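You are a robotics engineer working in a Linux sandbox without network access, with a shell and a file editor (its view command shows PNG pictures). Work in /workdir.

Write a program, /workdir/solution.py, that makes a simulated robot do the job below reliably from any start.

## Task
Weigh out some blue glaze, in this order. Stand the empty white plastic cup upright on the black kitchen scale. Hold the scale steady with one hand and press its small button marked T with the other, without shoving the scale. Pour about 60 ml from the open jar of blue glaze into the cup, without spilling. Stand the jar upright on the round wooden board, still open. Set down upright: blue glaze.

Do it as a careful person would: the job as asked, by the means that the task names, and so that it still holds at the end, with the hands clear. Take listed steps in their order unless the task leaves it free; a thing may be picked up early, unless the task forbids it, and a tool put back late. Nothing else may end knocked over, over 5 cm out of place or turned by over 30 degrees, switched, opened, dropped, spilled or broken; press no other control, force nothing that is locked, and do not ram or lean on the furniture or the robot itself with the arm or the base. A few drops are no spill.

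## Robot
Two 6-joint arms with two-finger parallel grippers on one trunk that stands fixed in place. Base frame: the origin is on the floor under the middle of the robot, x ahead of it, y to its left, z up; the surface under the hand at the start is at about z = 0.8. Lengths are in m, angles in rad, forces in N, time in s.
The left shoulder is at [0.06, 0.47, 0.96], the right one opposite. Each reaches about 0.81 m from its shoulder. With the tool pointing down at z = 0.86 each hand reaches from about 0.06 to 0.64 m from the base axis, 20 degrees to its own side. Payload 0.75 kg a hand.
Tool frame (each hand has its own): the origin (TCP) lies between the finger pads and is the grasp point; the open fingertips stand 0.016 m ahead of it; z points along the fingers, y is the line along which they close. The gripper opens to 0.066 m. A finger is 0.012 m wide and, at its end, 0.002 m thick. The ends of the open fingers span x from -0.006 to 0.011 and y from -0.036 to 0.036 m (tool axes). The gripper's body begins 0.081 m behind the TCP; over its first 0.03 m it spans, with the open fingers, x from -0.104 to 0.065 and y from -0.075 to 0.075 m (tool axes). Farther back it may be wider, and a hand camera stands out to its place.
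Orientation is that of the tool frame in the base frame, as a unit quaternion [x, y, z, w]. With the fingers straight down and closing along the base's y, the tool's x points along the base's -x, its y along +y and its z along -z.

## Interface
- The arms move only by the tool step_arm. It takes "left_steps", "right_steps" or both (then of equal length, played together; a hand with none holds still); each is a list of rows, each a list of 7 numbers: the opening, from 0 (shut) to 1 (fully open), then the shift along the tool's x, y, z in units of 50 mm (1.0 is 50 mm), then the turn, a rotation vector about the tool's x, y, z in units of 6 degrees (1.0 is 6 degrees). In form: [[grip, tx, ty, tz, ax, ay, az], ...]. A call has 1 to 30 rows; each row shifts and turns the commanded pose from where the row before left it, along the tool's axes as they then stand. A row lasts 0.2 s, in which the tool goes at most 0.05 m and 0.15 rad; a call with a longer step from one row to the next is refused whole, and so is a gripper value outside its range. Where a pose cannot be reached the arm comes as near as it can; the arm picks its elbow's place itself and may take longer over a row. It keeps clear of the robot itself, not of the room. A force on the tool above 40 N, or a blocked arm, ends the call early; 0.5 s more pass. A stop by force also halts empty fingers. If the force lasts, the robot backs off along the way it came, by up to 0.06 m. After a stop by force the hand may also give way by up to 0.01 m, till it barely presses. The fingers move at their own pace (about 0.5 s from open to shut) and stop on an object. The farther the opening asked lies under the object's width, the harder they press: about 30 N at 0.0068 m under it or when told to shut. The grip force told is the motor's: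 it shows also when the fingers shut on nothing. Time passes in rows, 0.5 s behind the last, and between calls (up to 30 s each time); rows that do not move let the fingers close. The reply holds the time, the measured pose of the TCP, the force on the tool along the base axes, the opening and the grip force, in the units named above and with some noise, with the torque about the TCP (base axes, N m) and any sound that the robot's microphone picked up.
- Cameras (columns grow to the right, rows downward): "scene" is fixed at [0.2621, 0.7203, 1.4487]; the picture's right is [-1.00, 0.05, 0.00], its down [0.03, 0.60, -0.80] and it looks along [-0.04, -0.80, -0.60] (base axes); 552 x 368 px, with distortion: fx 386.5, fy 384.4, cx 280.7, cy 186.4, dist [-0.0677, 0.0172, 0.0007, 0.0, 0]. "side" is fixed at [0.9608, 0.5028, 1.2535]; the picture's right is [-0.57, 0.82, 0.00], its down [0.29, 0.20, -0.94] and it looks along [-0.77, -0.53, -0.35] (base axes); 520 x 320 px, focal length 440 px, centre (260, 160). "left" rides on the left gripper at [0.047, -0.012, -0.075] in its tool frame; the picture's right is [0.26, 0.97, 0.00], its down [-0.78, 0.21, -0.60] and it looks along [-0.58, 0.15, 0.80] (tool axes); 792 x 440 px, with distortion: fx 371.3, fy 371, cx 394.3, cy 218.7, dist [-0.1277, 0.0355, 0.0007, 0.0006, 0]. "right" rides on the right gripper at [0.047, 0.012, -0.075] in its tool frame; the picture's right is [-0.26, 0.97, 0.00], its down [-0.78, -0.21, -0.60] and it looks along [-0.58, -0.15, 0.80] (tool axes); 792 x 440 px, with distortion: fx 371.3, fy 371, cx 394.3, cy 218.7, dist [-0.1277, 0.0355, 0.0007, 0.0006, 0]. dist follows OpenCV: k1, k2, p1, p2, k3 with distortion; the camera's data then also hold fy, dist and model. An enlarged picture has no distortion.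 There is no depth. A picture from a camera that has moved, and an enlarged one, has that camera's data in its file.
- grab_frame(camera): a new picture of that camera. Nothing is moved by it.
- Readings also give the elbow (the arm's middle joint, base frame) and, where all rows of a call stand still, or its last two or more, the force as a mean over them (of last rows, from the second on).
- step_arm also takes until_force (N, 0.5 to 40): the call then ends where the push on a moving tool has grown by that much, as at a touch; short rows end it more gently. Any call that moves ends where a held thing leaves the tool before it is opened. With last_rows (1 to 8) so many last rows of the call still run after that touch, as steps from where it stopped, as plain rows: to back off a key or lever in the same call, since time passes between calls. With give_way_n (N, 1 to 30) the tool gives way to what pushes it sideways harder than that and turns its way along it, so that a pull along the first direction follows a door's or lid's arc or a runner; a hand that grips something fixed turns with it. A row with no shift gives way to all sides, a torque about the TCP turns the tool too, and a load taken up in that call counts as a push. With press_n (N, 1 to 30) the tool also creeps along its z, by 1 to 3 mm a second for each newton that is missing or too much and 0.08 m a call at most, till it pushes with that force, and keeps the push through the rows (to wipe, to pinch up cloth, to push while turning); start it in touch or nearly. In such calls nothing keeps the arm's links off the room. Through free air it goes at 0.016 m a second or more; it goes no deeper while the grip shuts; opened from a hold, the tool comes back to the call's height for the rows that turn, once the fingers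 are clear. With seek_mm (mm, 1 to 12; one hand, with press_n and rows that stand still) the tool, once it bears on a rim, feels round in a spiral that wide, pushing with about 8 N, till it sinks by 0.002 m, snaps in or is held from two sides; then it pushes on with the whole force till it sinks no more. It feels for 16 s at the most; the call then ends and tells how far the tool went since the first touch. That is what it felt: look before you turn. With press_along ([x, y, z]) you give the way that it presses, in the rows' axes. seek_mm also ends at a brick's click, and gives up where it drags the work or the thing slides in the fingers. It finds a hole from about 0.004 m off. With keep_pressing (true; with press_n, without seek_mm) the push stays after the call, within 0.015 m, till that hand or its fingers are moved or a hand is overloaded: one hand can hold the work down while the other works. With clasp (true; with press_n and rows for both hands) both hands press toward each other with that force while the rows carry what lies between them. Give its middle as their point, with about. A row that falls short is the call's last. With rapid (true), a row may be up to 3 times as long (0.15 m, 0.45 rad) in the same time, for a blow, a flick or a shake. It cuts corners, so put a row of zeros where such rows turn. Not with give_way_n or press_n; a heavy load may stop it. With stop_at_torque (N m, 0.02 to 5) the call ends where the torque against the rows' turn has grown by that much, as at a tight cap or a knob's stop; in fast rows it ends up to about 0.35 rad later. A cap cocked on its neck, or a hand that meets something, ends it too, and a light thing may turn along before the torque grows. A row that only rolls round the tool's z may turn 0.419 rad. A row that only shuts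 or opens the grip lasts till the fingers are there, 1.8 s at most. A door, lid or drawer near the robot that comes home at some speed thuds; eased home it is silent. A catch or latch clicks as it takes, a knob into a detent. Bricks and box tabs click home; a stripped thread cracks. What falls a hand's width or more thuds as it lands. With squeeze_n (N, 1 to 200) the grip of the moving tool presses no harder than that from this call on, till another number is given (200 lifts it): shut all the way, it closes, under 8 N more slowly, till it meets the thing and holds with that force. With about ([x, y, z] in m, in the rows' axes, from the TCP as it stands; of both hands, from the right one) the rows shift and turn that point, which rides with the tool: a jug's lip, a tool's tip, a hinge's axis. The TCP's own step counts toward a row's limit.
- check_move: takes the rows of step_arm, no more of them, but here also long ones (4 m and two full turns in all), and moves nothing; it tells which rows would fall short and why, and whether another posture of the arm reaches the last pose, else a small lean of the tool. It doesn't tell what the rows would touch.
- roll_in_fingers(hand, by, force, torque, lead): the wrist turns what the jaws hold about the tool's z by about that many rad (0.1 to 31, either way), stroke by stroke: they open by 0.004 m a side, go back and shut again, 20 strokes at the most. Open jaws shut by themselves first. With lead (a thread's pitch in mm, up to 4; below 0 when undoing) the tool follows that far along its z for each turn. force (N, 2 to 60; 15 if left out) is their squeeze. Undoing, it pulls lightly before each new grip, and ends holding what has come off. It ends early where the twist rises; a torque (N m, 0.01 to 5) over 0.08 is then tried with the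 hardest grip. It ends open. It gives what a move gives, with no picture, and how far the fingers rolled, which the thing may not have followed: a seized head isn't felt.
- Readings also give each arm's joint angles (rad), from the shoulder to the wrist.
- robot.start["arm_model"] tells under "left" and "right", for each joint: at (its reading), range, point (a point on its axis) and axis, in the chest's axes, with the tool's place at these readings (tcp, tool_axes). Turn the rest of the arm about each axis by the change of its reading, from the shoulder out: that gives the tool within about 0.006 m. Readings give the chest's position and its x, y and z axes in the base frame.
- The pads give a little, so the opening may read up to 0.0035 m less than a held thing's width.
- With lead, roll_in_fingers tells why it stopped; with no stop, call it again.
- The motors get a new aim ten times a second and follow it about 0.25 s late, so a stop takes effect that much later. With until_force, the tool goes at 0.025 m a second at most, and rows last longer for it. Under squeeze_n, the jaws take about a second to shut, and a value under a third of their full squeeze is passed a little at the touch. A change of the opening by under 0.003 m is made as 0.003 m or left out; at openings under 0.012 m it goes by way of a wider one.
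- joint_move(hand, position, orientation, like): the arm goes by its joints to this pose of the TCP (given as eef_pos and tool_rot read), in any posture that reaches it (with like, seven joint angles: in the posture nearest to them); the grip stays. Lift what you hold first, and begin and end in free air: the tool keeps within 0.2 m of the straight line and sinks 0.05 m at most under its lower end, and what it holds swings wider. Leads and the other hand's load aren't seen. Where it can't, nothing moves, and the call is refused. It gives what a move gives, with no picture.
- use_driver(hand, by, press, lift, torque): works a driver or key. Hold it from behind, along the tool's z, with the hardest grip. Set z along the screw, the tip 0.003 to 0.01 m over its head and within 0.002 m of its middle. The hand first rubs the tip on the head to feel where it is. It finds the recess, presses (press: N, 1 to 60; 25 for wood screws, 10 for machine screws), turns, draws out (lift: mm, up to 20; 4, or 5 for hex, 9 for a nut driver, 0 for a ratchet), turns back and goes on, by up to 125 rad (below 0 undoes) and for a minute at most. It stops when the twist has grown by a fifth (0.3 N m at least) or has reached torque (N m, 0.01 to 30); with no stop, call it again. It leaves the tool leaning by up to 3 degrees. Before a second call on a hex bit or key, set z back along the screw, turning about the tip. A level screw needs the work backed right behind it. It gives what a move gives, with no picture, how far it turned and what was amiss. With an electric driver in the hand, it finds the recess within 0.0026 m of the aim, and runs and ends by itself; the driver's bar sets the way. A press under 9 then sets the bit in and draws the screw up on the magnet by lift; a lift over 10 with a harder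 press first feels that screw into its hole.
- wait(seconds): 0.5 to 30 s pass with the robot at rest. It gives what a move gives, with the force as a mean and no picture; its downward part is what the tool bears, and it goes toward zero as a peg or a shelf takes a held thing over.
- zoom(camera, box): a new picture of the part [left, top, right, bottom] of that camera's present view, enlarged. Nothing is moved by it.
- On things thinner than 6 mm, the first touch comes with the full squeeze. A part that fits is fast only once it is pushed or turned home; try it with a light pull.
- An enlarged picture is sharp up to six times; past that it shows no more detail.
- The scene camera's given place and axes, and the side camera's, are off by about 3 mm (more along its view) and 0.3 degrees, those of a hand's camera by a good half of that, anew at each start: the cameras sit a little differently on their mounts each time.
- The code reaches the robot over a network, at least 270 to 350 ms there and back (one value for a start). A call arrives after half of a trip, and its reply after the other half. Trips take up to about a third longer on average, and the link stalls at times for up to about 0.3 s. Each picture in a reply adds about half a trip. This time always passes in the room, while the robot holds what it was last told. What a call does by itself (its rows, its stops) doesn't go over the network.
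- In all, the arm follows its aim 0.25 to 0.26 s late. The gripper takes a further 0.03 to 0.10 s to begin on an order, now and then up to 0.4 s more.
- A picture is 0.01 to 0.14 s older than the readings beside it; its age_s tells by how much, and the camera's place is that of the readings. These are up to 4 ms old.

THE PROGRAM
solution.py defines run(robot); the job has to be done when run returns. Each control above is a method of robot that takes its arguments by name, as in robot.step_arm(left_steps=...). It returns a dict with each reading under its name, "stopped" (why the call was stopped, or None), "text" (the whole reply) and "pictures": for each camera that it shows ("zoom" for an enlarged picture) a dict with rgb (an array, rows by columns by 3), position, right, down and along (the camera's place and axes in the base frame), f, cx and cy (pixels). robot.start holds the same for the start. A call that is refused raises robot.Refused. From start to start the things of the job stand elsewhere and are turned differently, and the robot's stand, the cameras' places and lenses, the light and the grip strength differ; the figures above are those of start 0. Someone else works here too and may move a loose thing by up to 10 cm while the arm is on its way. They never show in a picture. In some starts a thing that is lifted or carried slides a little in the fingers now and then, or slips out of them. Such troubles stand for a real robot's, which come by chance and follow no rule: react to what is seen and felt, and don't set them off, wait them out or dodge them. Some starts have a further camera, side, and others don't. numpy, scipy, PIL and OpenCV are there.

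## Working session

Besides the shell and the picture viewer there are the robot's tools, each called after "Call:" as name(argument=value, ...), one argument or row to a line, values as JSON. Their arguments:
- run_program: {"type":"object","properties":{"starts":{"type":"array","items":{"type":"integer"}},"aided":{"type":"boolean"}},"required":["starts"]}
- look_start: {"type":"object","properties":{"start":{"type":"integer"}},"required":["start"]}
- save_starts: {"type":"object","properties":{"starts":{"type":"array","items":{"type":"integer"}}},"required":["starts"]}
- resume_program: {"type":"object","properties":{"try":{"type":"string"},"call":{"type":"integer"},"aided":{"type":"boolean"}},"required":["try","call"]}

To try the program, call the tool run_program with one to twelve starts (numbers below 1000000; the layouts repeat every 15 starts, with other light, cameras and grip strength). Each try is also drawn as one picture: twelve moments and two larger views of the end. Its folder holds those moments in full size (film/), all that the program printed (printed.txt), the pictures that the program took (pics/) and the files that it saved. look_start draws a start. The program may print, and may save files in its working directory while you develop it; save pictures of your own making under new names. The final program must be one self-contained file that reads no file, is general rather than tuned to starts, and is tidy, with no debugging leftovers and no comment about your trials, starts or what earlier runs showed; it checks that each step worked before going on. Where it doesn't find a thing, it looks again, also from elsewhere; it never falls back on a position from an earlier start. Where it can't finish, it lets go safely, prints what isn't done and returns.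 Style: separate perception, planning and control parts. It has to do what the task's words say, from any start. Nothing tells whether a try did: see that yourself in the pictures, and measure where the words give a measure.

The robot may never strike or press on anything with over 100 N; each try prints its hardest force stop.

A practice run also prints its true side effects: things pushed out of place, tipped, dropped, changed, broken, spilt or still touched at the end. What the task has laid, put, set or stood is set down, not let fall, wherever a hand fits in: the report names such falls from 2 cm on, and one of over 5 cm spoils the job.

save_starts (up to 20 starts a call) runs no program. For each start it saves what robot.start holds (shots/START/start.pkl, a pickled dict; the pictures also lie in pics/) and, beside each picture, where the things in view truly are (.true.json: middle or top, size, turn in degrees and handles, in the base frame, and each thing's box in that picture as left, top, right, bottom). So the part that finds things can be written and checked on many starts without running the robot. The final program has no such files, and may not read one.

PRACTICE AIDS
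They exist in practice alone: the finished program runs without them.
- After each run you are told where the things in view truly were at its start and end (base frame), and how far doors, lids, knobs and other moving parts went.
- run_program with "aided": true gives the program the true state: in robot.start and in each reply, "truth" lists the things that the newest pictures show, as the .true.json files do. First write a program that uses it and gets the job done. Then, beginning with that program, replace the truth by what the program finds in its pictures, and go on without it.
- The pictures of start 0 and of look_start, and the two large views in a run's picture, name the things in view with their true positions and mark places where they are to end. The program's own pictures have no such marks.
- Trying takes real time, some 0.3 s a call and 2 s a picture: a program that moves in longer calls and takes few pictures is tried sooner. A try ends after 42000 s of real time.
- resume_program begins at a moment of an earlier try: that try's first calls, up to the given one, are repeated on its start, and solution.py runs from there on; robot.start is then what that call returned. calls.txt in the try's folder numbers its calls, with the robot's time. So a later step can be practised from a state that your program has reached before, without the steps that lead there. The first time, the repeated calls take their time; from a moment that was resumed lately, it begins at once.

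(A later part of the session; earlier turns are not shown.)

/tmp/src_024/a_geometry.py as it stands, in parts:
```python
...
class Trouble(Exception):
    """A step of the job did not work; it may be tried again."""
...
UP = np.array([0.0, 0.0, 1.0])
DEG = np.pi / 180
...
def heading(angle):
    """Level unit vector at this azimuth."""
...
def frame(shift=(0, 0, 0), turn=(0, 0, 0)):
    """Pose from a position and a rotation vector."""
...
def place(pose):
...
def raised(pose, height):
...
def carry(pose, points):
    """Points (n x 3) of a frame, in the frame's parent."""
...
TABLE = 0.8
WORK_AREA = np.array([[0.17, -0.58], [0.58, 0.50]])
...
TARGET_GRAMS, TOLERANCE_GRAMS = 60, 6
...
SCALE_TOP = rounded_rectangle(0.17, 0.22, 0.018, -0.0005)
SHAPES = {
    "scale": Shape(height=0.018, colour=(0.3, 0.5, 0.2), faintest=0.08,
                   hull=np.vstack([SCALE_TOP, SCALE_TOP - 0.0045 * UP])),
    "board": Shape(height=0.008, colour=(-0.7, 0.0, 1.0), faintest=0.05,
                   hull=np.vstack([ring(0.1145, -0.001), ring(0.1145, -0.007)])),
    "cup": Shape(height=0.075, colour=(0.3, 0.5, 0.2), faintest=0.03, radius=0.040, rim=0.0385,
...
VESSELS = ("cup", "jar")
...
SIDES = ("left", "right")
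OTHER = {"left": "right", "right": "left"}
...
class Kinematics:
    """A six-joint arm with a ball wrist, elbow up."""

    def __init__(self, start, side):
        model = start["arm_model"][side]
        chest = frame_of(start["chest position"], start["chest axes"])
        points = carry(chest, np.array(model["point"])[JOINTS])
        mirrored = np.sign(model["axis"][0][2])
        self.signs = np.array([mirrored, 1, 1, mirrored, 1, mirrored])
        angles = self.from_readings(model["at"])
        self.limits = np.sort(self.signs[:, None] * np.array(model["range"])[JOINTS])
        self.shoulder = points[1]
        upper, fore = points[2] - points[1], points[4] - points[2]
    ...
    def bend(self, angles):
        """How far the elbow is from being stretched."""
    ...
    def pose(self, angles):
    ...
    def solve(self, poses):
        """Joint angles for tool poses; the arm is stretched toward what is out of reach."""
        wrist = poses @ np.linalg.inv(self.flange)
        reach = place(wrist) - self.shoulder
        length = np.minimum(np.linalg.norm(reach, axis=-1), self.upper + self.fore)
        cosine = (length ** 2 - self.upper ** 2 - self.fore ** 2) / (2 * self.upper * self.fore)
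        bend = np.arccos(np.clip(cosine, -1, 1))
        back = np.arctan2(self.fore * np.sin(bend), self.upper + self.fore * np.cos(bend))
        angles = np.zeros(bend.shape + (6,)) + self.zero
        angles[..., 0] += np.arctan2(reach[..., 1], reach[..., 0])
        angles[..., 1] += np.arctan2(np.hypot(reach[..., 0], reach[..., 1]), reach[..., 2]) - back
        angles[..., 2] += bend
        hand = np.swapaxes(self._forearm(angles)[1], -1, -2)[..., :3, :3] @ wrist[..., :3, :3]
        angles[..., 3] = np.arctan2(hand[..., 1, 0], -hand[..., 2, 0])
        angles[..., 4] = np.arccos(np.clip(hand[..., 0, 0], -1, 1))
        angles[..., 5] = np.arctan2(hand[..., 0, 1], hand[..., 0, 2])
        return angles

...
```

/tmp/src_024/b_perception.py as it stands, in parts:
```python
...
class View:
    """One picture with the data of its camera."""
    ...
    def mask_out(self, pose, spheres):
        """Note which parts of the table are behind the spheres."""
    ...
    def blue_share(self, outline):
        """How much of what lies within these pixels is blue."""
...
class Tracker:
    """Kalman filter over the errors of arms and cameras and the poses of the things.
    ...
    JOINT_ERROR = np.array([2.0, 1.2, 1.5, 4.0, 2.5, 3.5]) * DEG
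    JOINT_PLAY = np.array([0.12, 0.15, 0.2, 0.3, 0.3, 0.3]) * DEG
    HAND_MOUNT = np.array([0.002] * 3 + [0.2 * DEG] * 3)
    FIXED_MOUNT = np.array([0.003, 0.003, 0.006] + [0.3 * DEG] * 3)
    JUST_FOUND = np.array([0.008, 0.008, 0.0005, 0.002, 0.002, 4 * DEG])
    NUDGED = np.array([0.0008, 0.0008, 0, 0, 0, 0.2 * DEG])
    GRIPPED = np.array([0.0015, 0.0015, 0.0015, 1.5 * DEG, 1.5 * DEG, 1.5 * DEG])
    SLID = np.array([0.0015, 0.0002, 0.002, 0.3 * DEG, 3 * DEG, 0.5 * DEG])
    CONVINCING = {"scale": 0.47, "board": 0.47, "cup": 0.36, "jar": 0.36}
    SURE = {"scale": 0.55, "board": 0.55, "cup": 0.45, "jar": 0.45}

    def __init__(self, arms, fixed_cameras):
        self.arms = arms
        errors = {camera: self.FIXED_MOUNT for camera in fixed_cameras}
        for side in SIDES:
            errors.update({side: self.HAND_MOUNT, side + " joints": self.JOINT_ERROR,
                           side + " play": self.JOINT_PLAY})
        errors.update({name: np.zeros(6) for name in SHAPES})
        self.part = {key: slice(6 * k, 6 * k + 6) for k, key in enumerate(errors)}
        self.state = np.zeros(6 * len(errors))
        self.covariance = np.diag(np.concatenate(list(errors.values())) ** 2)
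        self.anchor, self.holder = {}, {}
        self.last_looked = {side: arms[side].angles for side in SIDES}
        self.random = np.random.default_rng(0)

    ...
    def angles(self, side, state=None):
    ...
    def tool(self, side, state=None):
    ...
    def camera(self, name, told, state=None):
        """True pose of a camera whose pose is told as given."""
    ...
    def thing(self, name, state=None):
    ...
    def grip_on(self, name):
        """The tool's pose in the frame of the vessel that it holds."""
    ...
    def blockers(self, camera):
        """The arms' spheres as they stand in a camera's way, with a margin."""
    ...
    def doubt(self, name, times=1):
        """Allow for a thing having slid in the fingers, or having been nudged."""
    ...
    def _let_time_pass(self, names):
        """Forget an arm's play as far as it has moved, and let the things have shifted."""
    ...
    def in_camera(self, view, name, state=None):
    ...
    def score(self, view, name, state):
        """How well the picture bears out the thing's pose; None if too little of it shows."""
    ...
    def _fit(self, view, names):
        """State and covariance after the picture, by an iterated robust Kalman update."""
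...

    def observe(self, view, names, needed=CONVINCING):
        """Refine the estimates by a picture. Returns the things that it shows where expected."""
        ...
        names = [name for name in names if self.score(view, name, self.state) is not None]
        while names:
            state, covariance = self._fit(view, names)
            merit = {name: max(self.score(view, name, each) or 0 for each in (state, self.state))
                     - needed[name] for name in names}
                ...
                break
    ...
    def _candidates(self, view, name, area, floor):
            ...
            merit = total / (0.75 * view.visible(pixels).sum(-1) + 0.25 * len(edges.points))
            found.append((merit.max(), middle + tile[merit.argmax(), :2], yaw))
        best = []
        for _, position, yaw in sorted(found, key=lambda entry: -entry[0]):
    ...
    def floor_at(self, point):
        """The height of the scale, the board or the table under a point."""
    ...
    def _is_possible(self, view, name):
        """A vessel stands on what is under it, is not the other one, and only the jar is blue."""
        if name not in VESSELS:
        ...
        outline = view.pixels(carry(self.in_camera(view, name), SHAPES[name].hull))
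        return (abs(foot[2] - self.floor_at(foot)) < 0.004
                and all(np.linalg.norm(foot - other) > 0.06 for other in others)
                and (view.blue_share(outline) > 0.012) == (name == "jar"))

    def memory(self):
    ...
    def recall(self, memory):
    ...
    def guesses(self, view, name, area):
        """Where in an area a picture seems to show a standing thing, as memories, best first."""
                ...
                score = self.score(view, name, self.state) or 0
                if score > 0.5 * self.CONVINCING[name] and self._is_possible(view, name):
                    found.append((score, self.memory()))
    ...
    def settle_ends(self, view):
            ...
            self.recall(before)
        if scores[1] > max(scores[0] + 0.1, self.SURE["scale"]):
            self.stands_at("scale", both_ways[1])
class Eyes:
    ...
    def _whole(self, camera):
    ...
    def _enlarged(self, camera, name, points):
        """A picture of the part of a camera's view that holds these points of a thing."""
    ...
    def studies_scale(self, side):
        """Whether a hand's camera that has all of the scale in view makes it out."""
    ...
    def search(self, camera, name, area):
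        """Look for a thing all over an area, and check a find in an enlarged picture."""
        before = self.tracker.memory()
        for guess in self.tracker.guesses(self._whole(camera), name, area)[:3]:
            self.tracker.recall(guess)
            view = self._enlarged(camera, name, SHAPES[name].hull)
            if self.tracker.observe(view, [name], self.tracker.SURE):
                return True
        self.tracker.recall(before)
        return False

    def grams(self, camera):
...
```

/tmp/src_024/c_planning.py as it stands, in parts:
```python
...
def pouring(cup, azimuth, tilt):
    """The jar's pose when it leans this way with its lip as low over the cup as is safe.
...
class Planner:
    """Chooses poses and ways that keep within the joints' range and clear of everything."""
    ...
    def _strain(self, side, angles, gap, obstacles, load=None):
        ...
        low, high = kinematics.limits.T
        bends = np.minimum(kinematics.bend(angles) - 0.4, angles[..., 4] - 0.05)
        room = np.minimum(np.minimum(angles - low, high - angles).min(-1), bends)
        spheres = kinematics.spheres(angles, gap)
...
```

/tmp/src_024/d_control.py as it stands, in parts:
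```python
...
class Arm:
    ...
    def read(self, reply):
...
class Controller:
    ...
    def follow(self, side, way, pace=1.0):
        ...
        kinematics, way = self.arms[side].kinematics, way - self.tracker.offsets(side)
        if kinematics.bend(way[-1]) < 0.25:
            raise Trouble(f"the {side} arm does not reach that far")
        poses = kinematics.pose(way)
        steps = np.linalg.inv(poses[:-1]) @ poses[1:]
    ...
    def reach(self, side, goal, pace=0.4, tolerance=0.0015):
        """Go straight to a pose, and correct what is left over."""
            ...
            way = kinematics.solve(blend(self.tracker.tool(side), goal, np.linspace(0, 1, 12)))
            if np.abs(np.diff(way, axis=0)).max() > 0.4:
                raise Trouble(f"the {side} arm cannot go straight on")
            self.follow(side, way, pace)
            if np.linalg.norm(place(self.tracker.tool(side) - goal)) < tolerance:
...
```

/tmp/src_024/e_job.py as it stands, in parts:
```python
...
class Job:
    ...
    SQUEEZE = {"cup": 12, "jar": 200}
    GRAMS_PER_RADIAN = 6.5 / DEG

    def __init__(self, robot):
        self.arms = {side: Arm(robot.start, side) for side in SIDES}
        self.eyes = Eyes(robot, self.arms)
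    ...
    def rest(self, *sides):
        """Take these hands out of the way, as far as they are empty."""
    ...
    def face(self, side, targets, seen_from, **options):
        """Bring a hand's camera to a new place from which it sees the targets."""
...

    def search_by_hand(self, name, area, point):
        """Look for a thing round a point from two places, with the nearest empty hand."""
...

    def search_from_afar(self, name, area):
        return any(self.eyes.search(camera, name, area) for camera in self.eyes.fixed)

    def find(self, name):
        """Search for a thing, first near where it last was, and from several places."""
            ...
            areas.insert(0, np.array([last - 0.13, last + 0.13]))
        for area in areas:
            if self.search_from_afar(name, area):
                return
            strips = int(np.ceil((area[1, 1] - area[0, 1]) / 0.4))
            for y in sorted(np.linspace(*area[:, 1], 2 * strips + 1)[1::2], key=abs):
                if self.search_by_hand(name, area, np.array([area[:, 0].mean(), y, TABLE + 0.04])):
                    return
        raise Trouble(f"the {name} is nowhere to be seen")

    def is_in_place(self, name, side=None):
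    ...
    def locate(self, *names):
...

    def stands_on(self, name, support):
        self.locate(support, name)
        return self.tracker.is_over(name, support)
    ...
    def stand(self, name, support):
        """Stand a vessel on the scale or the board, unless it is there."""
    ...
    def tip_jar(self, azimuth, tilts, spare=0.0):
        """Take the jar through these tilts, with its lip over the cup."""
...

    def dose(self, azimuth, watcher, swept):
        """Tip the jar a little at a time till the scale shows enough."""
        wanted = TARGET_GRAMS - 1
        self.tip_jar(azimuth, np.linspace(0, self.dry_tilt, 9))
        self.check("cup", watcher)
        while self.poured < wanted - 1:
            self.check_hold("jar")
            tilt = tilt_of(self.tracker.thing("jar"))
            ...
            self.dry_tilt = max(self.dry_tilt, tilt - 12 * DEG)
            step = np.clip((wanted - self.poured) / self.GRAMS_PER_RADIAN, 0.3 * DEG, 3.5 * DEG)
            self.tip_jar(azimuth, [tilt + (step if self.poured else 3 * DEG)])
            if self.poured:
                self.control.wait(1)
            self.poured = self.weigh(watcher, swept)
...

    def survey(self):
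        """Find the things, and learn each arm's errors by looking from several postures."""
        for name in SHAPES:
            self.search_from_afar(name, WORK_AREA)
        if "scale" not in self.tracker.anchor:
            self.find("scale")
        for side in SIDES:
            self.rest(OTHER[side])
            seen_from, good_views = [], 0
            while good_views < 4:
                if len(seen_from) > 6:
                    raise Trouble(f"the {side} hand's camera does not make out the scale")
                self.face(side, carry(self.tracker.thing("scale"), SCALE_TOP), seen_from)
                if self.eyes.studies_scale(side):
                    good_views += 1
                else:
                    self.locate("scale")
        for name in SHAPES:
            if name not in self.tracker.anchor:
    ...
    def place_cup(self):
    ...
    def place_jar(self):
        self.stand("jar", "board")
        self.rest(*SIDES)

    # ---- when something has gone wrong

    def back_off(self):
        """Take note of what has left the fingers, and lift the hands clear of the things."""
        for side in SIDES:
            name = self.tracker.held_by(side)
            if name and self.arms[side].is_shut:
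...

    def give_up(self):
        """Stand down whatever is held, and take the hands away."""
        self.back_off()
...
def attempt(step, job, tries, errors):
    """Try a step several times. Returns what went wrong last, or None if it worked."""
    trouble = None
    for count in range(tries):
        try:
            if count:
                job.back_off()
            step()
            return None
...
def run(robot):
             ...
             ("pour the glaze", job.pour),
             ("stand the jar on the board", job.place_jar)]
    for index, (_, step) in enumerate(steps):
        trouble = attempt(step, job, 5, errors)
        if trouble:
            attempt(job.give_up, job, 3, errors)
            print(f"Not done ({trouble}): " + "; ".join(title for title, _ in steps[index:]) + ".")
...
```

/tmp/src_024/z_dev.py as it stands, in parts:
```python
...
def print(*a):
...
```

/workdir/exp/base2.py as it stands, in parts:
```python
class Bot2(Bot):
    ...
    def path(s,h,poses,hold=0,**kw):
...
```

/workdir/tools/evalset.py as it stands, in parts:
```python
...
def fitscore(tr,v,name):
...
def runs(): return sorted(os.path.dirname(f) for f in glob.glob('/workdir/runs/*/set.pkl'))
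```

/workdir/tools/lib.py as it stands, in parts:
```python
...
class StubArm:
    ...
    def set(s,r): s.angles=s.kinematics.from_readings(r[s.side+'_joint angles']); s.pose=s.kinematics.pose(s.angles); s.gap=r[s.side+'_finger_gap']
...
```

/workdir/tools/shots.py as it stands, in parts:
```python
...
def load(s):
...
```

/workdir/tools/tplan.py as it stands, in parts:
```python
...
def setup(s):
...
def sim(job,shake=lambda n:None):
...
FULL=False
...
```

```bash
cd /workdir; cat tools/tdet.py tools/tplan.py; cat tools/summ.py; sed -n 1,40p tools/replay.py
```

```text
import os; os.environ['OMP_NUM_THREADS']=os.environ['OPENBLAS_NUM_THREADS']='1'
exec(open('/workdir/tools/lib.py').read()); cv2.setNumThreads(1)
from multiprocessing import Pool
cam=sys.argv[1]; NAMES=sys.argv[2].split(',')
def one(s):
    st,T=shots.load(s); arms={h:StubArm(st,h) for h in SIDES}; tr=Tracker(arms,['scene','side']); v=View(cam,st['pictures'][cam]); v.mask_out(tr.camera(cam,v.pose),tr.blockers(cam)); out={}
    for n in NAMES:
        t=T.get(shots.NAMES[n]); log=[]; m0=tr.memory(); keep=m0
        for m in tr.guesses(v,n,WORK_AREA):
            tr.recall(m); P=tr.thing(n); e=np.linalg.norm(place(P)[:2]-t['centre'][:2]); ye=(np.degrees(np.arctan2(P[1,0],P[0,0]))-t['yaw']+180)%360-180 if n=='scale' else 0
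            log.append((tr.score(v,n,tr.state) or 0,e,ye))
            if e<.02 and abs(ye)<5 and keep is m0: keep=m
        tr.recall(keep)
        good=[l for l in log if l[1]<.02 and abs(l[2])<5]; flip=[l for l in log if l[1]<.02 and abs(l[2])>170]; bad=[l for l in log if l[1]>.03]
        out[n]=(max(good)[0] if good else -1,max(good)[1] if good else -1,max(bad)[0] if bad else 0,max(flip)[0] if flip else 0)
    return s,out
S=shots.all_starts()[:int(sys.argv[3])] if len(sys.argv)>3 else shots.all_starts()
R=Pool(2).map(one,S)
for n in NAMES:
    A=np.array([o[n] for s,o in R]); print(n,'true',np.percentile(A[:,0],[0,5,25,50,100]).round(2),'err',np.percentile(A[:,1],[50,100]).round(4),'false',np.percentile(A[:,2],[50,90,100]).round(2))
    print('   weak',[(s,*np.round([o[n][0],o[n][2],o[n][3]],2).tolist()) for s,o in R if o[n][0]<max(o[n][2]+.12,o[n][3]+.08,Tracker.CONVINCING[n]+.05)])
exec(open('/workdir/tools/lib.py').read())
class R: pass
def setup(s):
    st,T=shots.load(s); r=R(); r.start=st; job=Job(r)
    for n in SHAPES: t=T[shots.NAMES[n]]; job.tracker.stands_at(n,standing(n,t['centre'],t.get('yaw',0)*DEG))
    return job
def put(job,h,P,gap=None):
    a=job.arms[h]; a.angles=a.kinematics.solve(P); a.pose=a.kinematics.pose(a.angles)
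    if gap is not None: a.gap=gap
_ch=cheapest; C=[]
def cheapest(c,what,limit=6): C.append(f'{what.split()[0][:4]} {c.min():.1f}'); return _ch(c,what,limit)
def go(job,h,P,gap=None):
    if gap is not None: job.arms[h].gap=gap
    job.planner.route(h,P); put(job,h,P)
def sim(job,shake=lambda n:None):
    pl,tr=job.planner,job.tracker; L=lambda P:f'{180-tilt_of(P)/DEG:.0f}'
    def rest():
        for h in SIDES:
            if not tr.held_by(h): go(job,h,pl.resting(h))
    for h in SIDES:
        go(job,OTHER[h],pl.resting(OTHER[h])); sf=[]
        for k in range(4 if FULL else 0): go(job,h,pl.viewpoint(h,carry(tr.thing('scale'),SHAPES['scale'].hull[:24]),sf)); sf.append(tr.angles(h))
    def pick(n,sup):
        rest(); h,turn,grip=pl.grasp(n,sup,n=='jar'); P=tr.thing(n)@turn; go(job,h,raised(P@grip,HOVER),.03); put(job,h,P@grip,.003); tr.picked_up(n,h,P); put(job,h,raised(P@grip,.03)); C.append(f'<{h} {L(grip)}>'); return h,grip
    def down(n,sup,h,grip):
        rest(); P=tr.thing(sup)@pl.spot(n,sup); go(job,h,raised(P@grip,.03)); put(job,h,P@grip); tr.let_go(n); put(job,h,raised(P@grip,HOVER),.02)
    C.clear(); down('cup','scale',*pick('cup','scale')); rest()
    h,a,b=pl.tare(); C.append(f'<{h} {L(a)} {L(b)}>'); go(job,h,raised(tr.thing('scale')@a,HOVER),0); go(job,OTHER[h],raised(tr.thing('scale')@b,HOVER),0); go(job,OTHER[h],pl.resting(OTHER[h]))
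    h,grip=pick('jar','board'); az,sw=pl.pour(); C.append(f'<az {az/DEG:.0f}>')
    go(job,OTHER[h],pl.viewpoint(OTHER[h],np.vstack([carry(tr.thing("scale"), DISPLAY_OUTLINE),carry(tr.thing("cup"), ring(0.055, 0, 8))]),coming=sw),.066)
    go(job,h,raised(pouring(tr.thing('cup'),az,0.),.01)@grip); down('jar','board',h,grip); rest()
FULL=False
if __name__=='__main__':
  for s in range(15):
    t=time.time()
    try: sim(setup(s))
    except Trouble as e: C.append('TROUBLE '+str(e))
    print(s,f'{time.time()-t:.0f}s',*[c for c in C if not(c.startswith('move') and float(c[5:])<1)])
import sys,re,glob
for d in sorted(sum((glob.glob(f'/workdir/runs/{a}*') for a in sys.argv[1:]),[])):
    try: L=open(d+'/out.txt').read().split('\n')
    except Exception: continue
    t=None; P=[]; lips=[]
    for l in L:
        m=re.search(r'tip_jar (\S+) -> (\S+) lip \((\S+) (\S+) (\S+)\)',l)
        if m: t=float(m[2]); lips.append([float(x) for x in m.groups()[2:]])
        m=re.search(r'grams \w+ (\d+)',l)
        if m and t is not None and int(m[1]): P.append(f'{t:.1f}:{m[1]}')
    tl=[abs(int(a)-float(b)) for l in L for a,b in re.findall(r'tilt (\d+)/(\d+)',l)]
    print(d.split('/')[-1],' '.join(P),'| lip',max([max(abs(x[0]),abs(x[1])) for x in lips] or [0]),'tilterr',max(tl or [0]))
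    T=[]
    for i,l in enumerate(L):
        if ' touch ' in l:
            F=[]
            for k in range(i-1,0,-1):
                m=re.search(r' reach .* F (\S+)',L[k])
                if m: F.insert(0,m[1])
                elif 'click' in L[k]: F.insert(0,'c')
                elif 'TEXT' not in L[k]: break
            print('    ',l.split('touch ')[1],' '.join(F))
    for l in L:
        if l.startswith('##') and 'Done' not in l or 'TEXT' in l and 'click' not in l: print('    ',l[:200])
"""replay.py RUN calls(comma list) [cols scale]: re-run current src on a logged run, draw overlays of the given calls"""
import os,sys,glob,pickle
os.environ['OMP_NUM_THREADS']='1'
sys.path.insert(0,'/workdir/tools'); from mont import mont
for f in sorted(glob.glob('/workdir/src/[a-z]_*.py')): exec(compile(open(f).read(),f,'exec'))
np.set_printoptions(precision=4,suppress=True,linewidth=170)
_l=open('/workdir/tools/lib.py').read(); exec(_l[_l.index('def overlay'):])
def fat(r):
    r=dict(r)
    if r.get('pictures'): r['pictures']={c:dict(p,rgb=cv2.imdecode(p['rgb'],1)) for c,p in r['pictures'].items()}
    return r
class End(BaseException): pass
class Fake:
    class Refused(Exception): pass
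    def __init__(s,run,last=10**9): s.D=pickle.load(open(glob.glob(f'/workdir/runs/{run}*/log.pkl')[0],'rb')); s.start=fat(s.D['start']); s.i=0; s.last=last
    def __getattr__(s,name):
        def call(**kw):
            if s.i>=min(len(s.D['log']),s.last): raise End
            n,k,r=s.D['log'][s.i]; s.i+=1
            if n!=name or k.get('camera')!=kw.get('camera'): _print('diverged at',s.i,n,name); raise End
            if isinstance(r,str): raise s.Refused(r)
            return fat(r)
        return call
def replay(name,last=10**9,hook=None):
    global REPLAY,HOOK
    REPLAY=True; HOOK=hook; os.chdir('/tmp'); open('out.txt','w').close()
    try: run(Fake(name,last))
    except End: pass
if __name__=='__main__':
    want=[int(x) for x in sys.argv[2].split(',')]; ims=[];tags=[]
    def hook(tr,view,names,ok):
        if SPY.n in want: ims.append(overlay(tr,view,names)); tags.append(f'{SPY.n} {view.camera} {ok}')
    replay(sys.argv[1],max(want),hook)
    mont([cv2.resize(i,(round(i.shape[1]*440/i.shape[0]),440)) for i in ims],'/workdir/view/a.png',int(sys.argv[3]) if len(sys.argv)>3 else 2,float(sys.argv[4]) if len(sys.argv)>4 else 1,tags)
```

```bash
cd /workdir; cat > /tmp/t32.py <<'E'
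exec(open('/workdir/tools/evalset.py').read())
def work(d):
    rng=np.random.default_rng(1); out=[]
    for name in VESSELS:
        D=pickle.load(open(d+'/log.pkl','rb')); S=pickle.load(open(d+'/set.pkl','rb')); arms={h:StubArm(D['start'],h) for h in SIDES}
        tr=Tracker(arms,[c for c in D['start']['pictures'] if c not in SIDES])
        for r in S:
            if name not in r['names'] or r['search'] or name in r['holder'] or r['camera'] not in SIDES or r['holder']: continue
            for h in SIDES: arms[h].angles,arms[h].gap=r['arms'][h]; arms[h].pose=arms[h].kinematics.pose(arms[h].angles)
            tr.recall(r['memory']); tr.holder=dict(r['holder']); tr.last_looked=dict(r['last'])
            if abs(arms[r['camera']].gap-.03)>.004 or np.linalg.norm(place(tr.tool(r['camera'])-tr.thing(name)))>.1: continue
            t=r['truth'].get(shots.NAMES[name])
            if t is None or np.linalg.norm(carry(tr.thing(name),-UP[None]*SHAPES[name].height/2)[0]-t['centre'])>.015: continue
            pic=list(D['log'][r['n']-1][2]['pictures'].values())[0]
            v=View(r['camera'],dict(pic,rgb=cv2.imdecode(pic['rgb'],1))); tr._let_time_pass([name]); v.mask_out(tr.camera(v.camera,v.pose),tr.blockers(v.camera))
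            mem=tr.memory(); st=tr._fit(v,[name])[0]; P=tr.in_camera(v,name,st); s=fitscore(tr,v,name); hgt=tr.tool(v.camera)[2,3]-tr.thing(name)[2,3]
            out.append((name,0,0,s,0,hgt,d,r['n']))
            for k in range(6):
                tr.recall(mem); dist=rng.uniform(.008,.06); a=rng.uniform(0,7)
                tr.anchor[name]=frame(dist*heading(a))@tr.anchor[name]; tr.doubt(name,5*(k%2))
                s0=tr.score(v,name,tr.state)
                if s0 is None: continue
                st=tr._fit(v,[name])[0]; s=max(s0,tr.score(v,name,st) or 0)
                out.append((name,1,dist,s,np.linalg.norm(place(tr.in_camera(v,name,st)-P)),hgt,d,r['n']))
    return out
if __name__=='__main__':
    with Pool(2) as p: R=sum(p.map(work,runs()[5:]),[])
    pickle.dump(R,open('/tmp/t32.pkl','wb'))
    for name in VESSELS:
        for lo,hi in ((.05,1),(.02,.05),(-1,.02)):
            t=np.array([x[3] for x in R if x[:2]==(name,0) and lo<x[5]<hi]); t=t[~np.isnan(t)]
            f=np.array([x[3] for x in R if x[:2]==(name,1) and x[4]>.008 and lo<x[5]<hi])
            print(name,lo,len(t),'true',np.percentile(t,[0,5,15,50]).round(2),len(f),'false',np.percentile(f,[50,85,95,100]).round(2),'pass',(f>.36).mean().round(2),(f>.48).mean().round(2))
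E
time python3 /tmp/t32.py
```

```text
cup 0.05 18 true [0.76 0.77 0.78 0.82] 88 false [0.06 0.17 0.23 0.33] pass 0.0 0.0
cup 0.02 17 true [0.74 0.76 0.78 0.85] 84 false [0.06 0.18 0.23 0.33] pass 0.0 0.0
cup -1 17 true [0.62 0.63 0.64 0.8 ] 100 false [0.01 0.11 0.18 0.24] pass 0.0 0.0
jar 0.05 17 true [0.66 0.66 0.67 0.7 ] 58 false [0.01 0.14 0.4  0.64] pass 0.07 0.02
jar 0.02 17 true [0.66 0.67 0.68 0.7 ] 73 false [0.02 0.08 0.18 0.37] pass 0.01 0.0
jar -1 17 true [0.52 0.56 0.58 0.63] 68 false [0.08 0.18 0.23 0.36] pass 0.0 0.0
real	1m7.502s
user	2m4.005s
sys	0m1.427s
```

```bash
cd /workdir; cat > /tmp/e1.py <<'E'
import sys; sys.path.insert(0,'tools'); from ed import sub
sub('b_perception.py',
('''    CONVINCING = {"scale": 0.47, "board": 0.47, "cup": 0.36, "jar": 0.36}
    SURE = {"scale": 0.55, "board": 0.55, "cup": 0.45, "jar": 0.45}
''','''    # Scores of a fit. A held thing is partly hidden and cannot be far off, so less will do.
    PLAUSIBLE, CONVINCING_IF_HELD, CONVINCING, SURE, BEYOND_DOUBT = 0.2, 0.36, 0.47, 0.5, 0.7
'''),
('''    def observe(self, view, names, needed=CONVINCING):''','''    def observe(self, view, names):'''),
('''        while names:
            state, covariance = self._fit(view, names)
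''','''        needed = {name: self.CONVINCING_IF_HELD if name in self.holder else self.CONVINCING
                  for name in names}
        while names:
            state, covariance = self._fit(view, names)
'''),
('''            found.append((merit.max(), middle + tile[merit.argmax(), :2], yaw))
''','''            merit[(middle + tile[:, :2] > area[1]).any(-1)] = 0
            found.append((merit.max(), middle + tile[merit.argmax(), :2], yaw))
'''),
('''if score > 0.5 * self.CONVINCING[name] and''','''if score > self.PLAUSIBLE and'''),
('''self.SURE["scale"]''','''self.SURE'''),
('''        """Look for a thing all over an area, and check a find in an enlarged picture."""
        before = self.tracker.memory()
        for guess in self.tracker.guesses(self._whole(camera), name, area)[:3]:
            self.tracker.recall(guess)
            view = self._enlarged(camera, name, SHAPES[name].hull)
            if self.tracker.observe(view, [name], self.tracker.SURE):
                return True
        self.tracker.recall(before)
        return False
''','''        """Look for a thing all over an area, and compare the finds in enlarged pictures."""
        tracker = self.tracker
        best, best_score = tracker.memory(), tracker.SURE
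        for guess in tracker.guesses(self._whole(camera), name, area)[:6]:
            tracker.recall(guess)
            view = self._enlarged(camera, name, SHAPES[name].hull)
            score = tracker.observe(view, [name]) and tracker.score(view, name, tracker.state)
            if score and score > best_score:
                best, best_score = tracker.memory(), score
            if best_score > tracker.BEYOND_DOUBT:
                break
        tracker.recall(best)
        return best_score > tracker.SURE
'''))
sub('a_geometry.py',
('''    """A six-joint arm with a ball wrist, elbow up."""
''','''    """A six-joint arm with a ball wrist, elbow up."""

    LEAST_BEND = 0.3
'''),
('''        """Joint angles for tool poses; the arm is stretched toward what is out of reach."""''',
 '''        """Joint angles for tool poses; the hand comes as near as it can to what is too far."""'''),
('''        length = np.minimum(np.linalg.norm(reach, axis=-1), self.upper + self.fore)
''','''        length = np.linalg.norm(reach, axis=-1)
'''),
('''        bend = np.arccos(np.clip(cosine, -1, 1))
''','''        bend = np.arccos(np.clip(cosine, -1, np.cos(self.LEAST_BEND)))
'''))
sub('d_control.py',
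('''        if kinematics.bend(way[-1]) < 0.25:
            raise Trouble(f"the {side} arm does not reach that far")
''',''),
('''            if np.abs(np.diff(way, axis=0)).max() > 0.4:
                raise Trouble(f"the {side} arm cannot go straight on")
''','''            if np.linalg.norm(place(kinematics.pose(way[-1]) - goal)) > tolerance:
                raise Trouble(f"the {side} arm does not reach that far")
            if np.abs(np.diff(way, axis=0)).max() > 0.4:
                raise Trouble(f"the {side} arm cannot go straight on")
'''))
E
python3 /tmp/e1.py; cat > /tmp/t33.py <<'E'
exec(open('/workdir/tools/tplan.py').read().split("FULL=False")[0]); FULL=False
_p=Planner.pour
def pour(s):
    az,sw=_p(s); h=s.tracker.holder['jar']; k=s.arms[h].kinematics
    q=k.solve(raised(pouring(s.tracker.thing('cup'),az,s.POUR_TILTS),.015)@s.tracker.grip_on('jar')); b=k.bend(q)
    C.append('spare '+str(((k.upper+k.fore)*(np.cos(.15)-np.cos(b/2))*1e3).round().astype(int))); return az,sw
Planner.pour=pour
for s in range(15):
    try: sim(setup(s))
    except Trouble as e: C.append('TROUBLE '+str(e))
    print(s,*[c for c in C if not(c.startswith('move') and float(c[5:])<1)])
E
time python3 /tmp/t33.py
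```

```text
0 take 0.3 <left 6> set 0.2 reac 1.7 <right 13 26> take 0.7 <right 22> pour 0.2 spare [ 51  73  86 110 129 140] <az 165> look 0.8 set 0.2
1 take 0.3 <left 6> set 0.2 reac 2.0 <right 0 26> take 0.7 <right 22> pour 0.2 spare [ 59  77  89 109 126 135] <az 165> look 0.8 set 0.2
2 take 0.5 <left 6> set 0.4 reac 1.0 <left 26 13> take 0.8 <right 22> pour 0.2 spare [54 62 69 83 93 97] <az 150> look 0.9 set 0.2
3 take 0.2 <left 6> set 0.1 reac 0.9 <left 26 13> take 0.8 <right 22> pour 0.2 spare [ 50  67  78  97 113 121] <az 315> look 0.9 set 0.2
4 take 0.3 <left 6> set 0.2 reac 1.0 <right 26 13> take 0.5 <right 12> pour 0.3 spare [25 41 50 69 84 91] <az 315> look 0.8 set 0.2
5 take 0.2 <left 6> set 0.2 reac 1.5 <right 13 13> take 0.7 <right 22> pour 0.2 spare [ 42  60  72  93 110 119] <az 315> look 0.8 set 0.2
6 take 0.3 <left 6> set 0.2 reac 1.0 <left 26 13> take 0.8 <right 22> pour 0.3 spare [ 34  53  64  85 102 111] <az 165> look 0.8 set 0.2
7 take 0.2 <left 6> set 0.2 reac 0.8 <left 26 13> take 0.8 <right 22> pour 0.2 spare [ 53  70  81 101 117 126] <az 165> look 0.8 set 0.2
8 take 0.2 <left 6> set 0.2 reac 1.0 <left 26 13> take 0.4 <right 12> pour 0.2 spare [ 35  69  89 122 149 166] <az 300> look 0.7 set 0.2
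9 take 0.2 <left 6> set 0.1 reac 0.9 <left 26 13> take 1.2 <right 22> pour 0.6 spare [10 10 13 20 25 26] <az 150> look 0.9 set 0.2
10 take 0.4 <left 6> set 0.3 reac 0.9 <left 26 13> take 0.4 <right 12> pour 0.2 spare [ 44  79  99 132 160 178] <az 180> look 0.7 set 0.2
11 take 0.3 <left 6> set 0.2 reac 0.9 <left 26 13> take 0.7 <right 22> pour 0.2 spare [ 36  58  71  95 114 124] <az 165> look 0.8 set 0.2
12 take 0.2 <left 6> set 0.1 reac 0.9 <right 26 13> take 0.8 <right 22> pour 0.2 spare [70 72 76 86 93 94] <az 330> look 0.8 set 0.2
13 take 0.2 <left 6> set 0.1 reac 0.9 <left 26 13> take 0.8 <right 22> pour 0.3 spare [25 40 50 68 82 89] <az 165> look 0.8 set 0.2
14 take 0.3 <left 6> set 0.2 reac 0.9 <left 26 13> take 0.8 <right 22> pour 0.2 spare [ 42  63  75  97 115 124] <az 165> look 0.8 set 0.2
real	1m25.969s
user	1m11.565s
sys	0m13.099s
```

```bash
cd /workdir; cat > /tmp/e2.py <<'E'
import sys; sys.path.insert(0,'tools'); from ed import sub
sub('c_planning.py',
('''        bends = np.minimum(kinematics.bend(angles) - 0.4, angles[..., 4] - 0.05)
''','''        bends = np.minimum(0.4 * (kinematics.bend(angles) - 0.35), angles[..., 4] - 0.05)
'''))
E
python3 /tmp/e2.py; time python3 /tmp/t33.py; cat /tmp/t21.py
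```

```text
0 take 0.5 <left 6> set 0.4 reac 1.8 <right 13 26> take 0.8 <right 22> pour 0.3 spare [58 63 68 79 88 91] <az 150> look 0.7 set 0.2
1 take 0.4 <left 6> set 0.3 reac 2.1 <right 0 26> take 0.8 <right 22> pour 0.3 spare [65 67 69 78 84 85] <az 150> look 0.8 set 0.2
2 take 0.8 <left 19> set 0.4 reac 1.1 <left 26 13> take 0.9 <right 22> pour 0.3 spare [54 62 69 83 93 97] <az 150> look 0.9 set 0.2
3 take 0.4 <left 6> set 0.3 reac 0.9 <left 26 13> take 0.8 <right 22> pour 0.3 spare [56 57 60 69 75 76] <az 150> look 0.9 set 0.2
4 take 0.5 <left 6> set 0.3 reac 1.1 <right 26 13> take 0.8 <right 22> pour 0.3 spare [ 81  99 111 132 149 158] <az 165> look 0.8 set 0.2
5 take 0.3 <left 6> set 0.2 reac 1.6 <right 13 26> take 0.9 <right 22> pour 0.3 spare [48 50 53 62 68 69] <az 330> look 0.9 set 0.2
6 take 0.4 <left 6> set 0.3 reac 1.1 <left 26 13> take 1.0 <right 22> pour 0.4 spare [40 42 45 54 60 61] <az 150> look 0.9 set 0.2
7 take 0.4 <left 6> set 0.3 reac 0.9 <left 26 13> take 0.9 <right 22> pour 0.3 spare [58 59 62 70 76 76] <az 330> look 1.0 set 0.2
8 take 0.4 <left 6> set 0.3 reac 1.3 <left 26 13> take 0.6 <right 12> pour 0.4 spare [41 44 48 59 67 68] <az 330> look 0.8 set 0.2
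9 take 0.3 <left 6> set 0.2 reac 1.0 <left 26 13> take 1.7 <right 36> pour 0.3 spare [65 66 68 75 80 81] <az 150> look 0.7 set 0.2
10 take 0.8 <left 19> set 0.3 reac 1.1 <left 26 13> take 0.6 <right 12> pour 0.3 spare [49 54 58 69 78 80] <az 150> look 0.7 set 0.2
11 take 0.5 <left 6> set 0.4 reac 0.9 <left 26 13> take 0.9 <right 22> pour 0.4 spare [43 48 53 64 73 75] <az 150> look 0.9 set 0.2
12 take 0.4 <left 6> set 0.2 reac 1.0 <right 26 13> take 0.8 <right 22> pour 0.3 spare [70 72 76 86 93 94] <az 330> look 0.8 set 0.2
13 take 0.3 <left 6> set 0.2 reac 0.9 <left 26 13> take 1.1 <right 22> pour 0.5 spare [30 33 36 46 53 54] <az 330> look 1.0 set 0.2
14 take 0.4 <left 6> set 0.3 reac 0.9 <left 26 13> take 0.9 <right 22> pour 0.3 spare [49 52 56 66 73 75] <az 150> look 0.9 set 0.2
import os; os.environ['OMP_NUM_THREADS']=os.environ['OPENBLAS_NUM_THREADS']='1'
__name__='x'; exec(open('/workdir/tools/tplan.py').read()); __name__='__main__'
from multiprocessing import Pool
def outline(n,P): return np.float32(carry(P,SHAPES[n].hull)[:,:2])
def clash(a,b): return cv2.intersectConvexConvex(cv2.convexHull(a*1000),cv2.convexHull(b*1000))[0]>0
def one(k):
    rng=np.random.default_rng(k); s=k%15; job=setup(s); tr=job.tracker; T=shots.load(s)[1]
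    n=['cup','jar','jar','scale','board'][(k//15)%5]; P0=tr.thing(n)
    others=[outline(m,tr.thing(m)) for m in SHAPES if m!=n]
    for nm,(w,l) in (('clay board',(.17,.23)),('rolling pin',(.055,.36))):
        if nm in T: others.append(np.float32(rounded_rectangle(w,l,.005,0)[:,:2]+T[nm]['centre'][:2]))
    for _ in range(200):
        d=heading(rng.uniform(0,7))*rng.uniform(.06,.1); P=frame(d)@P0@spin(2,rng.uniform(-.4,.4)); o=outline(n,P)
        if o[:,0].min()>.19 and not any(clash(o+(o-o.mean(0))/np.linalg.norm(o-o.mean(0),axis=1,keepdims=True)*np.float32(.008),q) for q in others): break
    else: return ''
    tr.stands_at(n,P)
    try: sim(job); bad=max(float(c.split()[1]) for c in C if c[0]!='<')>3
    except Trouble as e: C.append('TROUBLE '+str(e)); bad=True
    return ' '.join([str(k),n,str(place(P)[:2].round(3)),*[c for c in C if not(c.startswith('move') and float(c[5:])<1)]]) if bad else 'ok'
R=Pool(2).map(one,range(150)); print(R.count('ok'),R.count('')); print('\n'.join(r for r in R if r not in('','ok')))
real	1m18.533s
user	1m6.440s
sys	0m12.228s
```

```bash
cd /workdir; cat > /tmp/e3.py <<'E'
import sys; sys.path.insert(0,'tools'); from ed import sub
sub('c_planning.py',
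('''        bends = np.minimum(0.4 * (kinematics.bend(angles) - 0.35), angles[..., 4] - 0.05)
''','''        bends = np.minimum(kinematics.bend(angles) - 0.4, angles[..., 4] - 0.05)
'''))
sub('e_job.py',
('''    def search_by_hand(self, name, area, point):''','''    def search_round(self, name, area, point):'''),
('''    def search_from_afar(self, name, area):
''','''    def search_by_hand(self, name, area):
        """Search an area strip by strip, from the robot outward."""
        strips = int(np.ceil((area[1, 1] - area[0, 1]) / 0.4))
        middles = sorted(np.linspace(*area[:, 1], 2 * strips + 1)[1::2], key=abs)
        return any(self.search_round(name, area, np.array([area[:, 0].mean(), y, TABLE + 0.04]))
                   for y in middles)

    def search_from_afar(self, name, area):
'''),
('''        for area in areas:
            if self.search_from_afar(name, area):
                return
            strips = int(np.ceil((area[1, 1] - area[0, 1]) / 0.4))
            for y in sorted(np.linspace(*area[:, 1], 2 * strips + 1)[1::2], key=abs):
                if self.search_by_hand(name, area, np.array([area[:, 0].mean(), y, TABLE + 0.04])):
                    return
        raise Trouble(f"the {name} is nowhere to be seen")
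''','''        if not any(self.search_from_afar(name, area) or self.search_by_hand(name, area)
                   for area in areas):
            raise Trouble(f"the {name} is nowhere to be seen")
'''),
('''    def survey(self):
        """Find the things, and learn each arm's errors by looking from several postures."""
        for name in SHAPES:
            self.search_from_afar(name, WORK_AREA)
        if "scale" not in self.tracker.anchor:
            self.find("scale")
        for side in SIDES:
            self.rest(OTHER[side])
            seen_from, good_views = [], 0
            while good_views < 4:
                if len(seen_from) > 6:
                    raise Trouble(f"the {side} hand's camera does not make out the scale")
                self.face(side, carry(self.tracker.thing("scale"), SCALE_TOP), seen_from)
                if self.eyes.studies_scale(side):
                    good_views += 1
                else:
                    self.locate("scale")
''','''    def survey(self):
        """Find the things, and learn the arms' errors."""
        for name in SHAPES:
            self.search_from_afar(name, WORK_AREA)
        if "scale" not in self.tracker.anchor:
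            self.find("scale")
        for side in SIDES:
            self.calibrate(side)
'''),
('''    def stands_on(self, name, support):
''','''    def calibrate(self, side):
        """Learn an arm's errors by looking at the scale from four postures."""
        seen_from, misses = [], 0
        while len(seen_from) - misses < 4:
            self.rest(OTHER[side])
            self.face(side, carry(self.tracker.thing("scale"), SCALE_TOP), seen_from)
            if self.eyes.studies_scale(side):
                continue
            misses += 1
            if misses == 1:
                self.locate("scale")
            elif misses > 4 or not self.search_by_hand("scale", WORK_AREA):
                raise Trouble(f"the {side} hand's camera does not make out the scale")

    def stands_on(self, name, support):
'''),
('''            self.tip_jar(azimuth, [tilt + (step if self.poured else 3 * DEG)])
''','''            self.tip_jar(azimuth, [tilt + (step if self.poured else 3 * DEG)])
            self.check_lip()
'''),
('''    def dose(self, azimuth, watcher, swept):
''','''    def check_lip(self):
        lip = place(self.tracker.thing("jar") @ frame([SHAPES["jar"].rim, 0, 0]))
        if np.linalg.norm((lip - place(self.tracker.thing("cup")))[:2]) > 0.02:
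            raise Trouble("the jar's lip is not over the middle of the cup")

    def dose(self, azimuth, watcher, swept):
'''),
('''    def give_up(self):
''','''    def clear_hands(self):
'''),
('''    """Try a step several times. Returns what went wrong last, or None if it worked."""
    trouble = None
    for count in range(tries):
        try:
            if count:
                job.back_off()
''','''    """Try a step several times, every third time afresh. Returns the last trouble, or None."""
    trouble = None
    for count in range(tries):
        try:
            if count % 3:
                job.back_off()
            elif count:
                job.clear_hands()
'''),
('''attempt(step, job, 5, errors)''','''attempt(step, job, 8, errors)'''),
('''attempt(job.give_up, job, 3, errors)''','''attempt(job.clear_hands, job, 3, errors)'''))
E
python3 /tmp/e3.py; sed -n '/def pour(self)/,/def place_jar/p' src/e_job.py
```

```text
    def pour(self):
        """One hand pours while the other's camera watches the cup and the display."""
        if "jar" not in self.tracker.holder:
            self.place_cup()
            self.pick_up("jar", "board", to_pour=True)
        watcher = OTHER[self.tracker.holder["jar"]]
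        self.rest(watcher)
        if not self.stands_on("cup", "scale"):
            self.put_back("jar")
            raise Trouble("the cup is no longer on the scale")
        azimuth, swept = self.planner.pour()
        targets = np.vstack([carry(self.tracker.thing("scale"), DISPLAY_OUTLINE),
                             carry(self.tracker.thing("cup"), ring(0.055, 0, 8))])
        self.face(watcher, targets, [], coming=swept)
        self.poured = self.weigh(watcher, swept)
        self.check("cup", watcher)
        self.bring("jar", raised(pouring(self.tracker.thing("cup"), azimuth, 0.0), 0.01))
        self.check_hold("jar")
        self.check("cup", watcher)
        try:
            self.dose(azimuth, watcher, swept)
        finally:
            self.right_jar(azimuth)
        self.poured = self.weigh(watcher, swept)
        if self.poured < TARGET_GRAMS - TOLERANCE_GRAMS:
            raise Trouble(f"the scale shows only {self.poured} g")

    def place_jar(self):
```

```bash
cd /workdir; cat > /tmp/e4.py <<'E'
import sys; sys.path.insert(0,'tools'); from ed import sub
sub('b_perception.py',
('''        self.anchor, self.holder = {}, {}
''','''        self.anchor, self.holder = {}, {}
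        self.cup_is_empty = True
'''),
('''        """A vessel stands on what is under it, is not the other one, and only the jar is blue."""''',
 '''        """A vessel stands on what is under it, is not the other one, and has the right colour."""'''),
('''        return (abs(foot[2] - self.floor_at(foot)) < 0.004
''','''        blue = view.blue_share(outline) > 0.012
        return (abs(foot[2] - self.floor_at(foot)) < 0.004
'''),
('''                and (view.blue_share(outline) > 0.012) == (name == "jar"))''',
 '''                and (blue if name == "jar" else not (blue and self.cup_is_empty)))'''))
sub('e_job.py',
('''    GRAMS_PER_RADIAN = 6.5 / DEG
''','''    GRAMS_PER_RADIAN = 6.5 / DEG
    # A little more runs out after the last reading.
    ENOUGH = TARGET_GRAMS - 2
'''),
('''        wanted = TARGET_GRAMS - 1
''',''),
('''        while self.poured < wanted - 1:
''','''        self.tracker.cup_is_empty = False
        while self.poured < self.ENOUGH:
'''),
('''            step = np.clip((wanted - self.poured) / self.GRAMS_PER_RADIAN, 0.3 * DEG, 3.5 * DEG)
''','''            missing = self.ENOUGH + 1 - self.poured
            step = np.clip(missing / self.GRAMS_PER_RADIAN, 0.3 * DEG, 3.5 * DEG)
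'''),
('''        if "jar" not in self.tracker.holder:
            self.place_cup()
''','''        if self.poured >= self.ENOUGH:
            return
        if "jar" not in self.tracker.holder:
            self.place_cup()
'''),
('''        self.stand("jar", "board")
        self.rest(*SIDES)
''','''        self.stand("jar", "board")

    def finish(self):
        """Take the hands away, and see that both vessels still stand where they belong."""
        for step in (self.place_cup, self.place_jar):
            self.rest(*SIDES)
            step()
        self.rest(*SIDES)
'''),
('''             ("stand the jar on the board", job.place_jar)]''','''             ("stand the jar on the board", job.place_jar),
             ("check that all stands in place with the hands clear", job.finish)]'''))
E
python3 /tmp/e4.py; tools/build.sh; sed -i 's/Tracker.CONVINCING\[n\]/Tracker.CONVINCING/' tools/tdet.py; time python3 tools/tdet.py scene scale,board,cup,jar
```

```text
1778 solution.py
scale true [-1.    0.55  0.74  0.85  0.92] err [0.0068 0.0166] false [0.32 0.38 0.67]
   weak [(4, 0.51, 0.4, 0.0), (6, 0.55, 0.27, 0.51), (14, -1.0, 0.33, 0.0), (134, 0.44, 0.34, 0.21)]
board true [0.39 0.65 0.75 0.82 0.93] err [0.0062 0.0192] false [0.24 0.31 0.34]
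   weak [(0, 0.39, 0.32, 0.0)]
cup true [-1.    0.27  0.51  0.6   0.79] err [0.0075 0.0163] false [0.32 0.42 0.55]
   weak [(1, 0.34, 0.44, 0.0), (4, 0.49, 0.25, 0.0), (5, 0.5, 0.3, 0.0), (15, 0.61, 0.55, 0.0), (16, 0.5, 0.33, 0.0), (18, -1.0, 0.47, 0.0), (101, 0.48, 0.3, 0.0), (107, 0.43, 0.36, 0.0), (109, 0.51, 0.33, 0.0), (114, -1.0, 0.33, 0.0), (115, -1.0, 0.3, 0.0), (117, 0.43, 0.34, 0.0), (120, 0.49, 0.33, 0.0), (122, 0.51, 0.32, 0.0), (130, 0.52, 0.49, 0.0), (133, 0.5, 0.4, 0.0), (136, 0.43, 0.35, 0.0), (139, 0.5, 0.27, 0.0)]
jar true [-1.    0.36  0.48  0.52  0.65] err [0.007  0.0194] false [0.22 0.35 0.53]
   weak [(0, 0.37, 0.0, 0.0), (1, 0.4, 0.29, 0.0), (4, 0.32, 0.23, 0.0), (5, 0.52, 0.35, 0.0), (6, 0.28, 0.25, 0.0), (9, 0.47, 0.39, 0.0), (14, 0.43, 0.26, 0.0), (16, 0.51, 0.22, 0.0), (17, 0.51, 0.22, 0.0), (19, 0.39, 0.25, 0.0), (100, 0.51, 0.23, 0.0), (101, 0.52, 0.53, 0.0), (105, 0.48, 0.28, 0.0), (109, 0.49, 0.29, 0.0), (110, 0.4, 0.23, 0.0), (111, 0.51, 0.0, 0.0), (112, 0.52, 0.0, 0.0), (114, 0.5, 0.4, 0.0), (118, 0.48, 0.31, 0.0), (120, 0.52, 0.44, 0.0), (121, 0.51, 0.21, 0.0), (122, 0.48, 0.24, 0.0), (123, 0.48, 0.34, 0.0), (124, 0.49, 0.21, 0.0), (130, 0.38, 0.0, 0.0), (134, 0.42, 0.35, 0.0), (136, 0.45, 0.35, 0.0), (137, 0.5, 0.25, 0.0), (138, 0.49, 0.2, 0.0), (139, -1, 0, 0)]
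real	7m6.914s
user	12m22.589s
sys	0m22.602s
```

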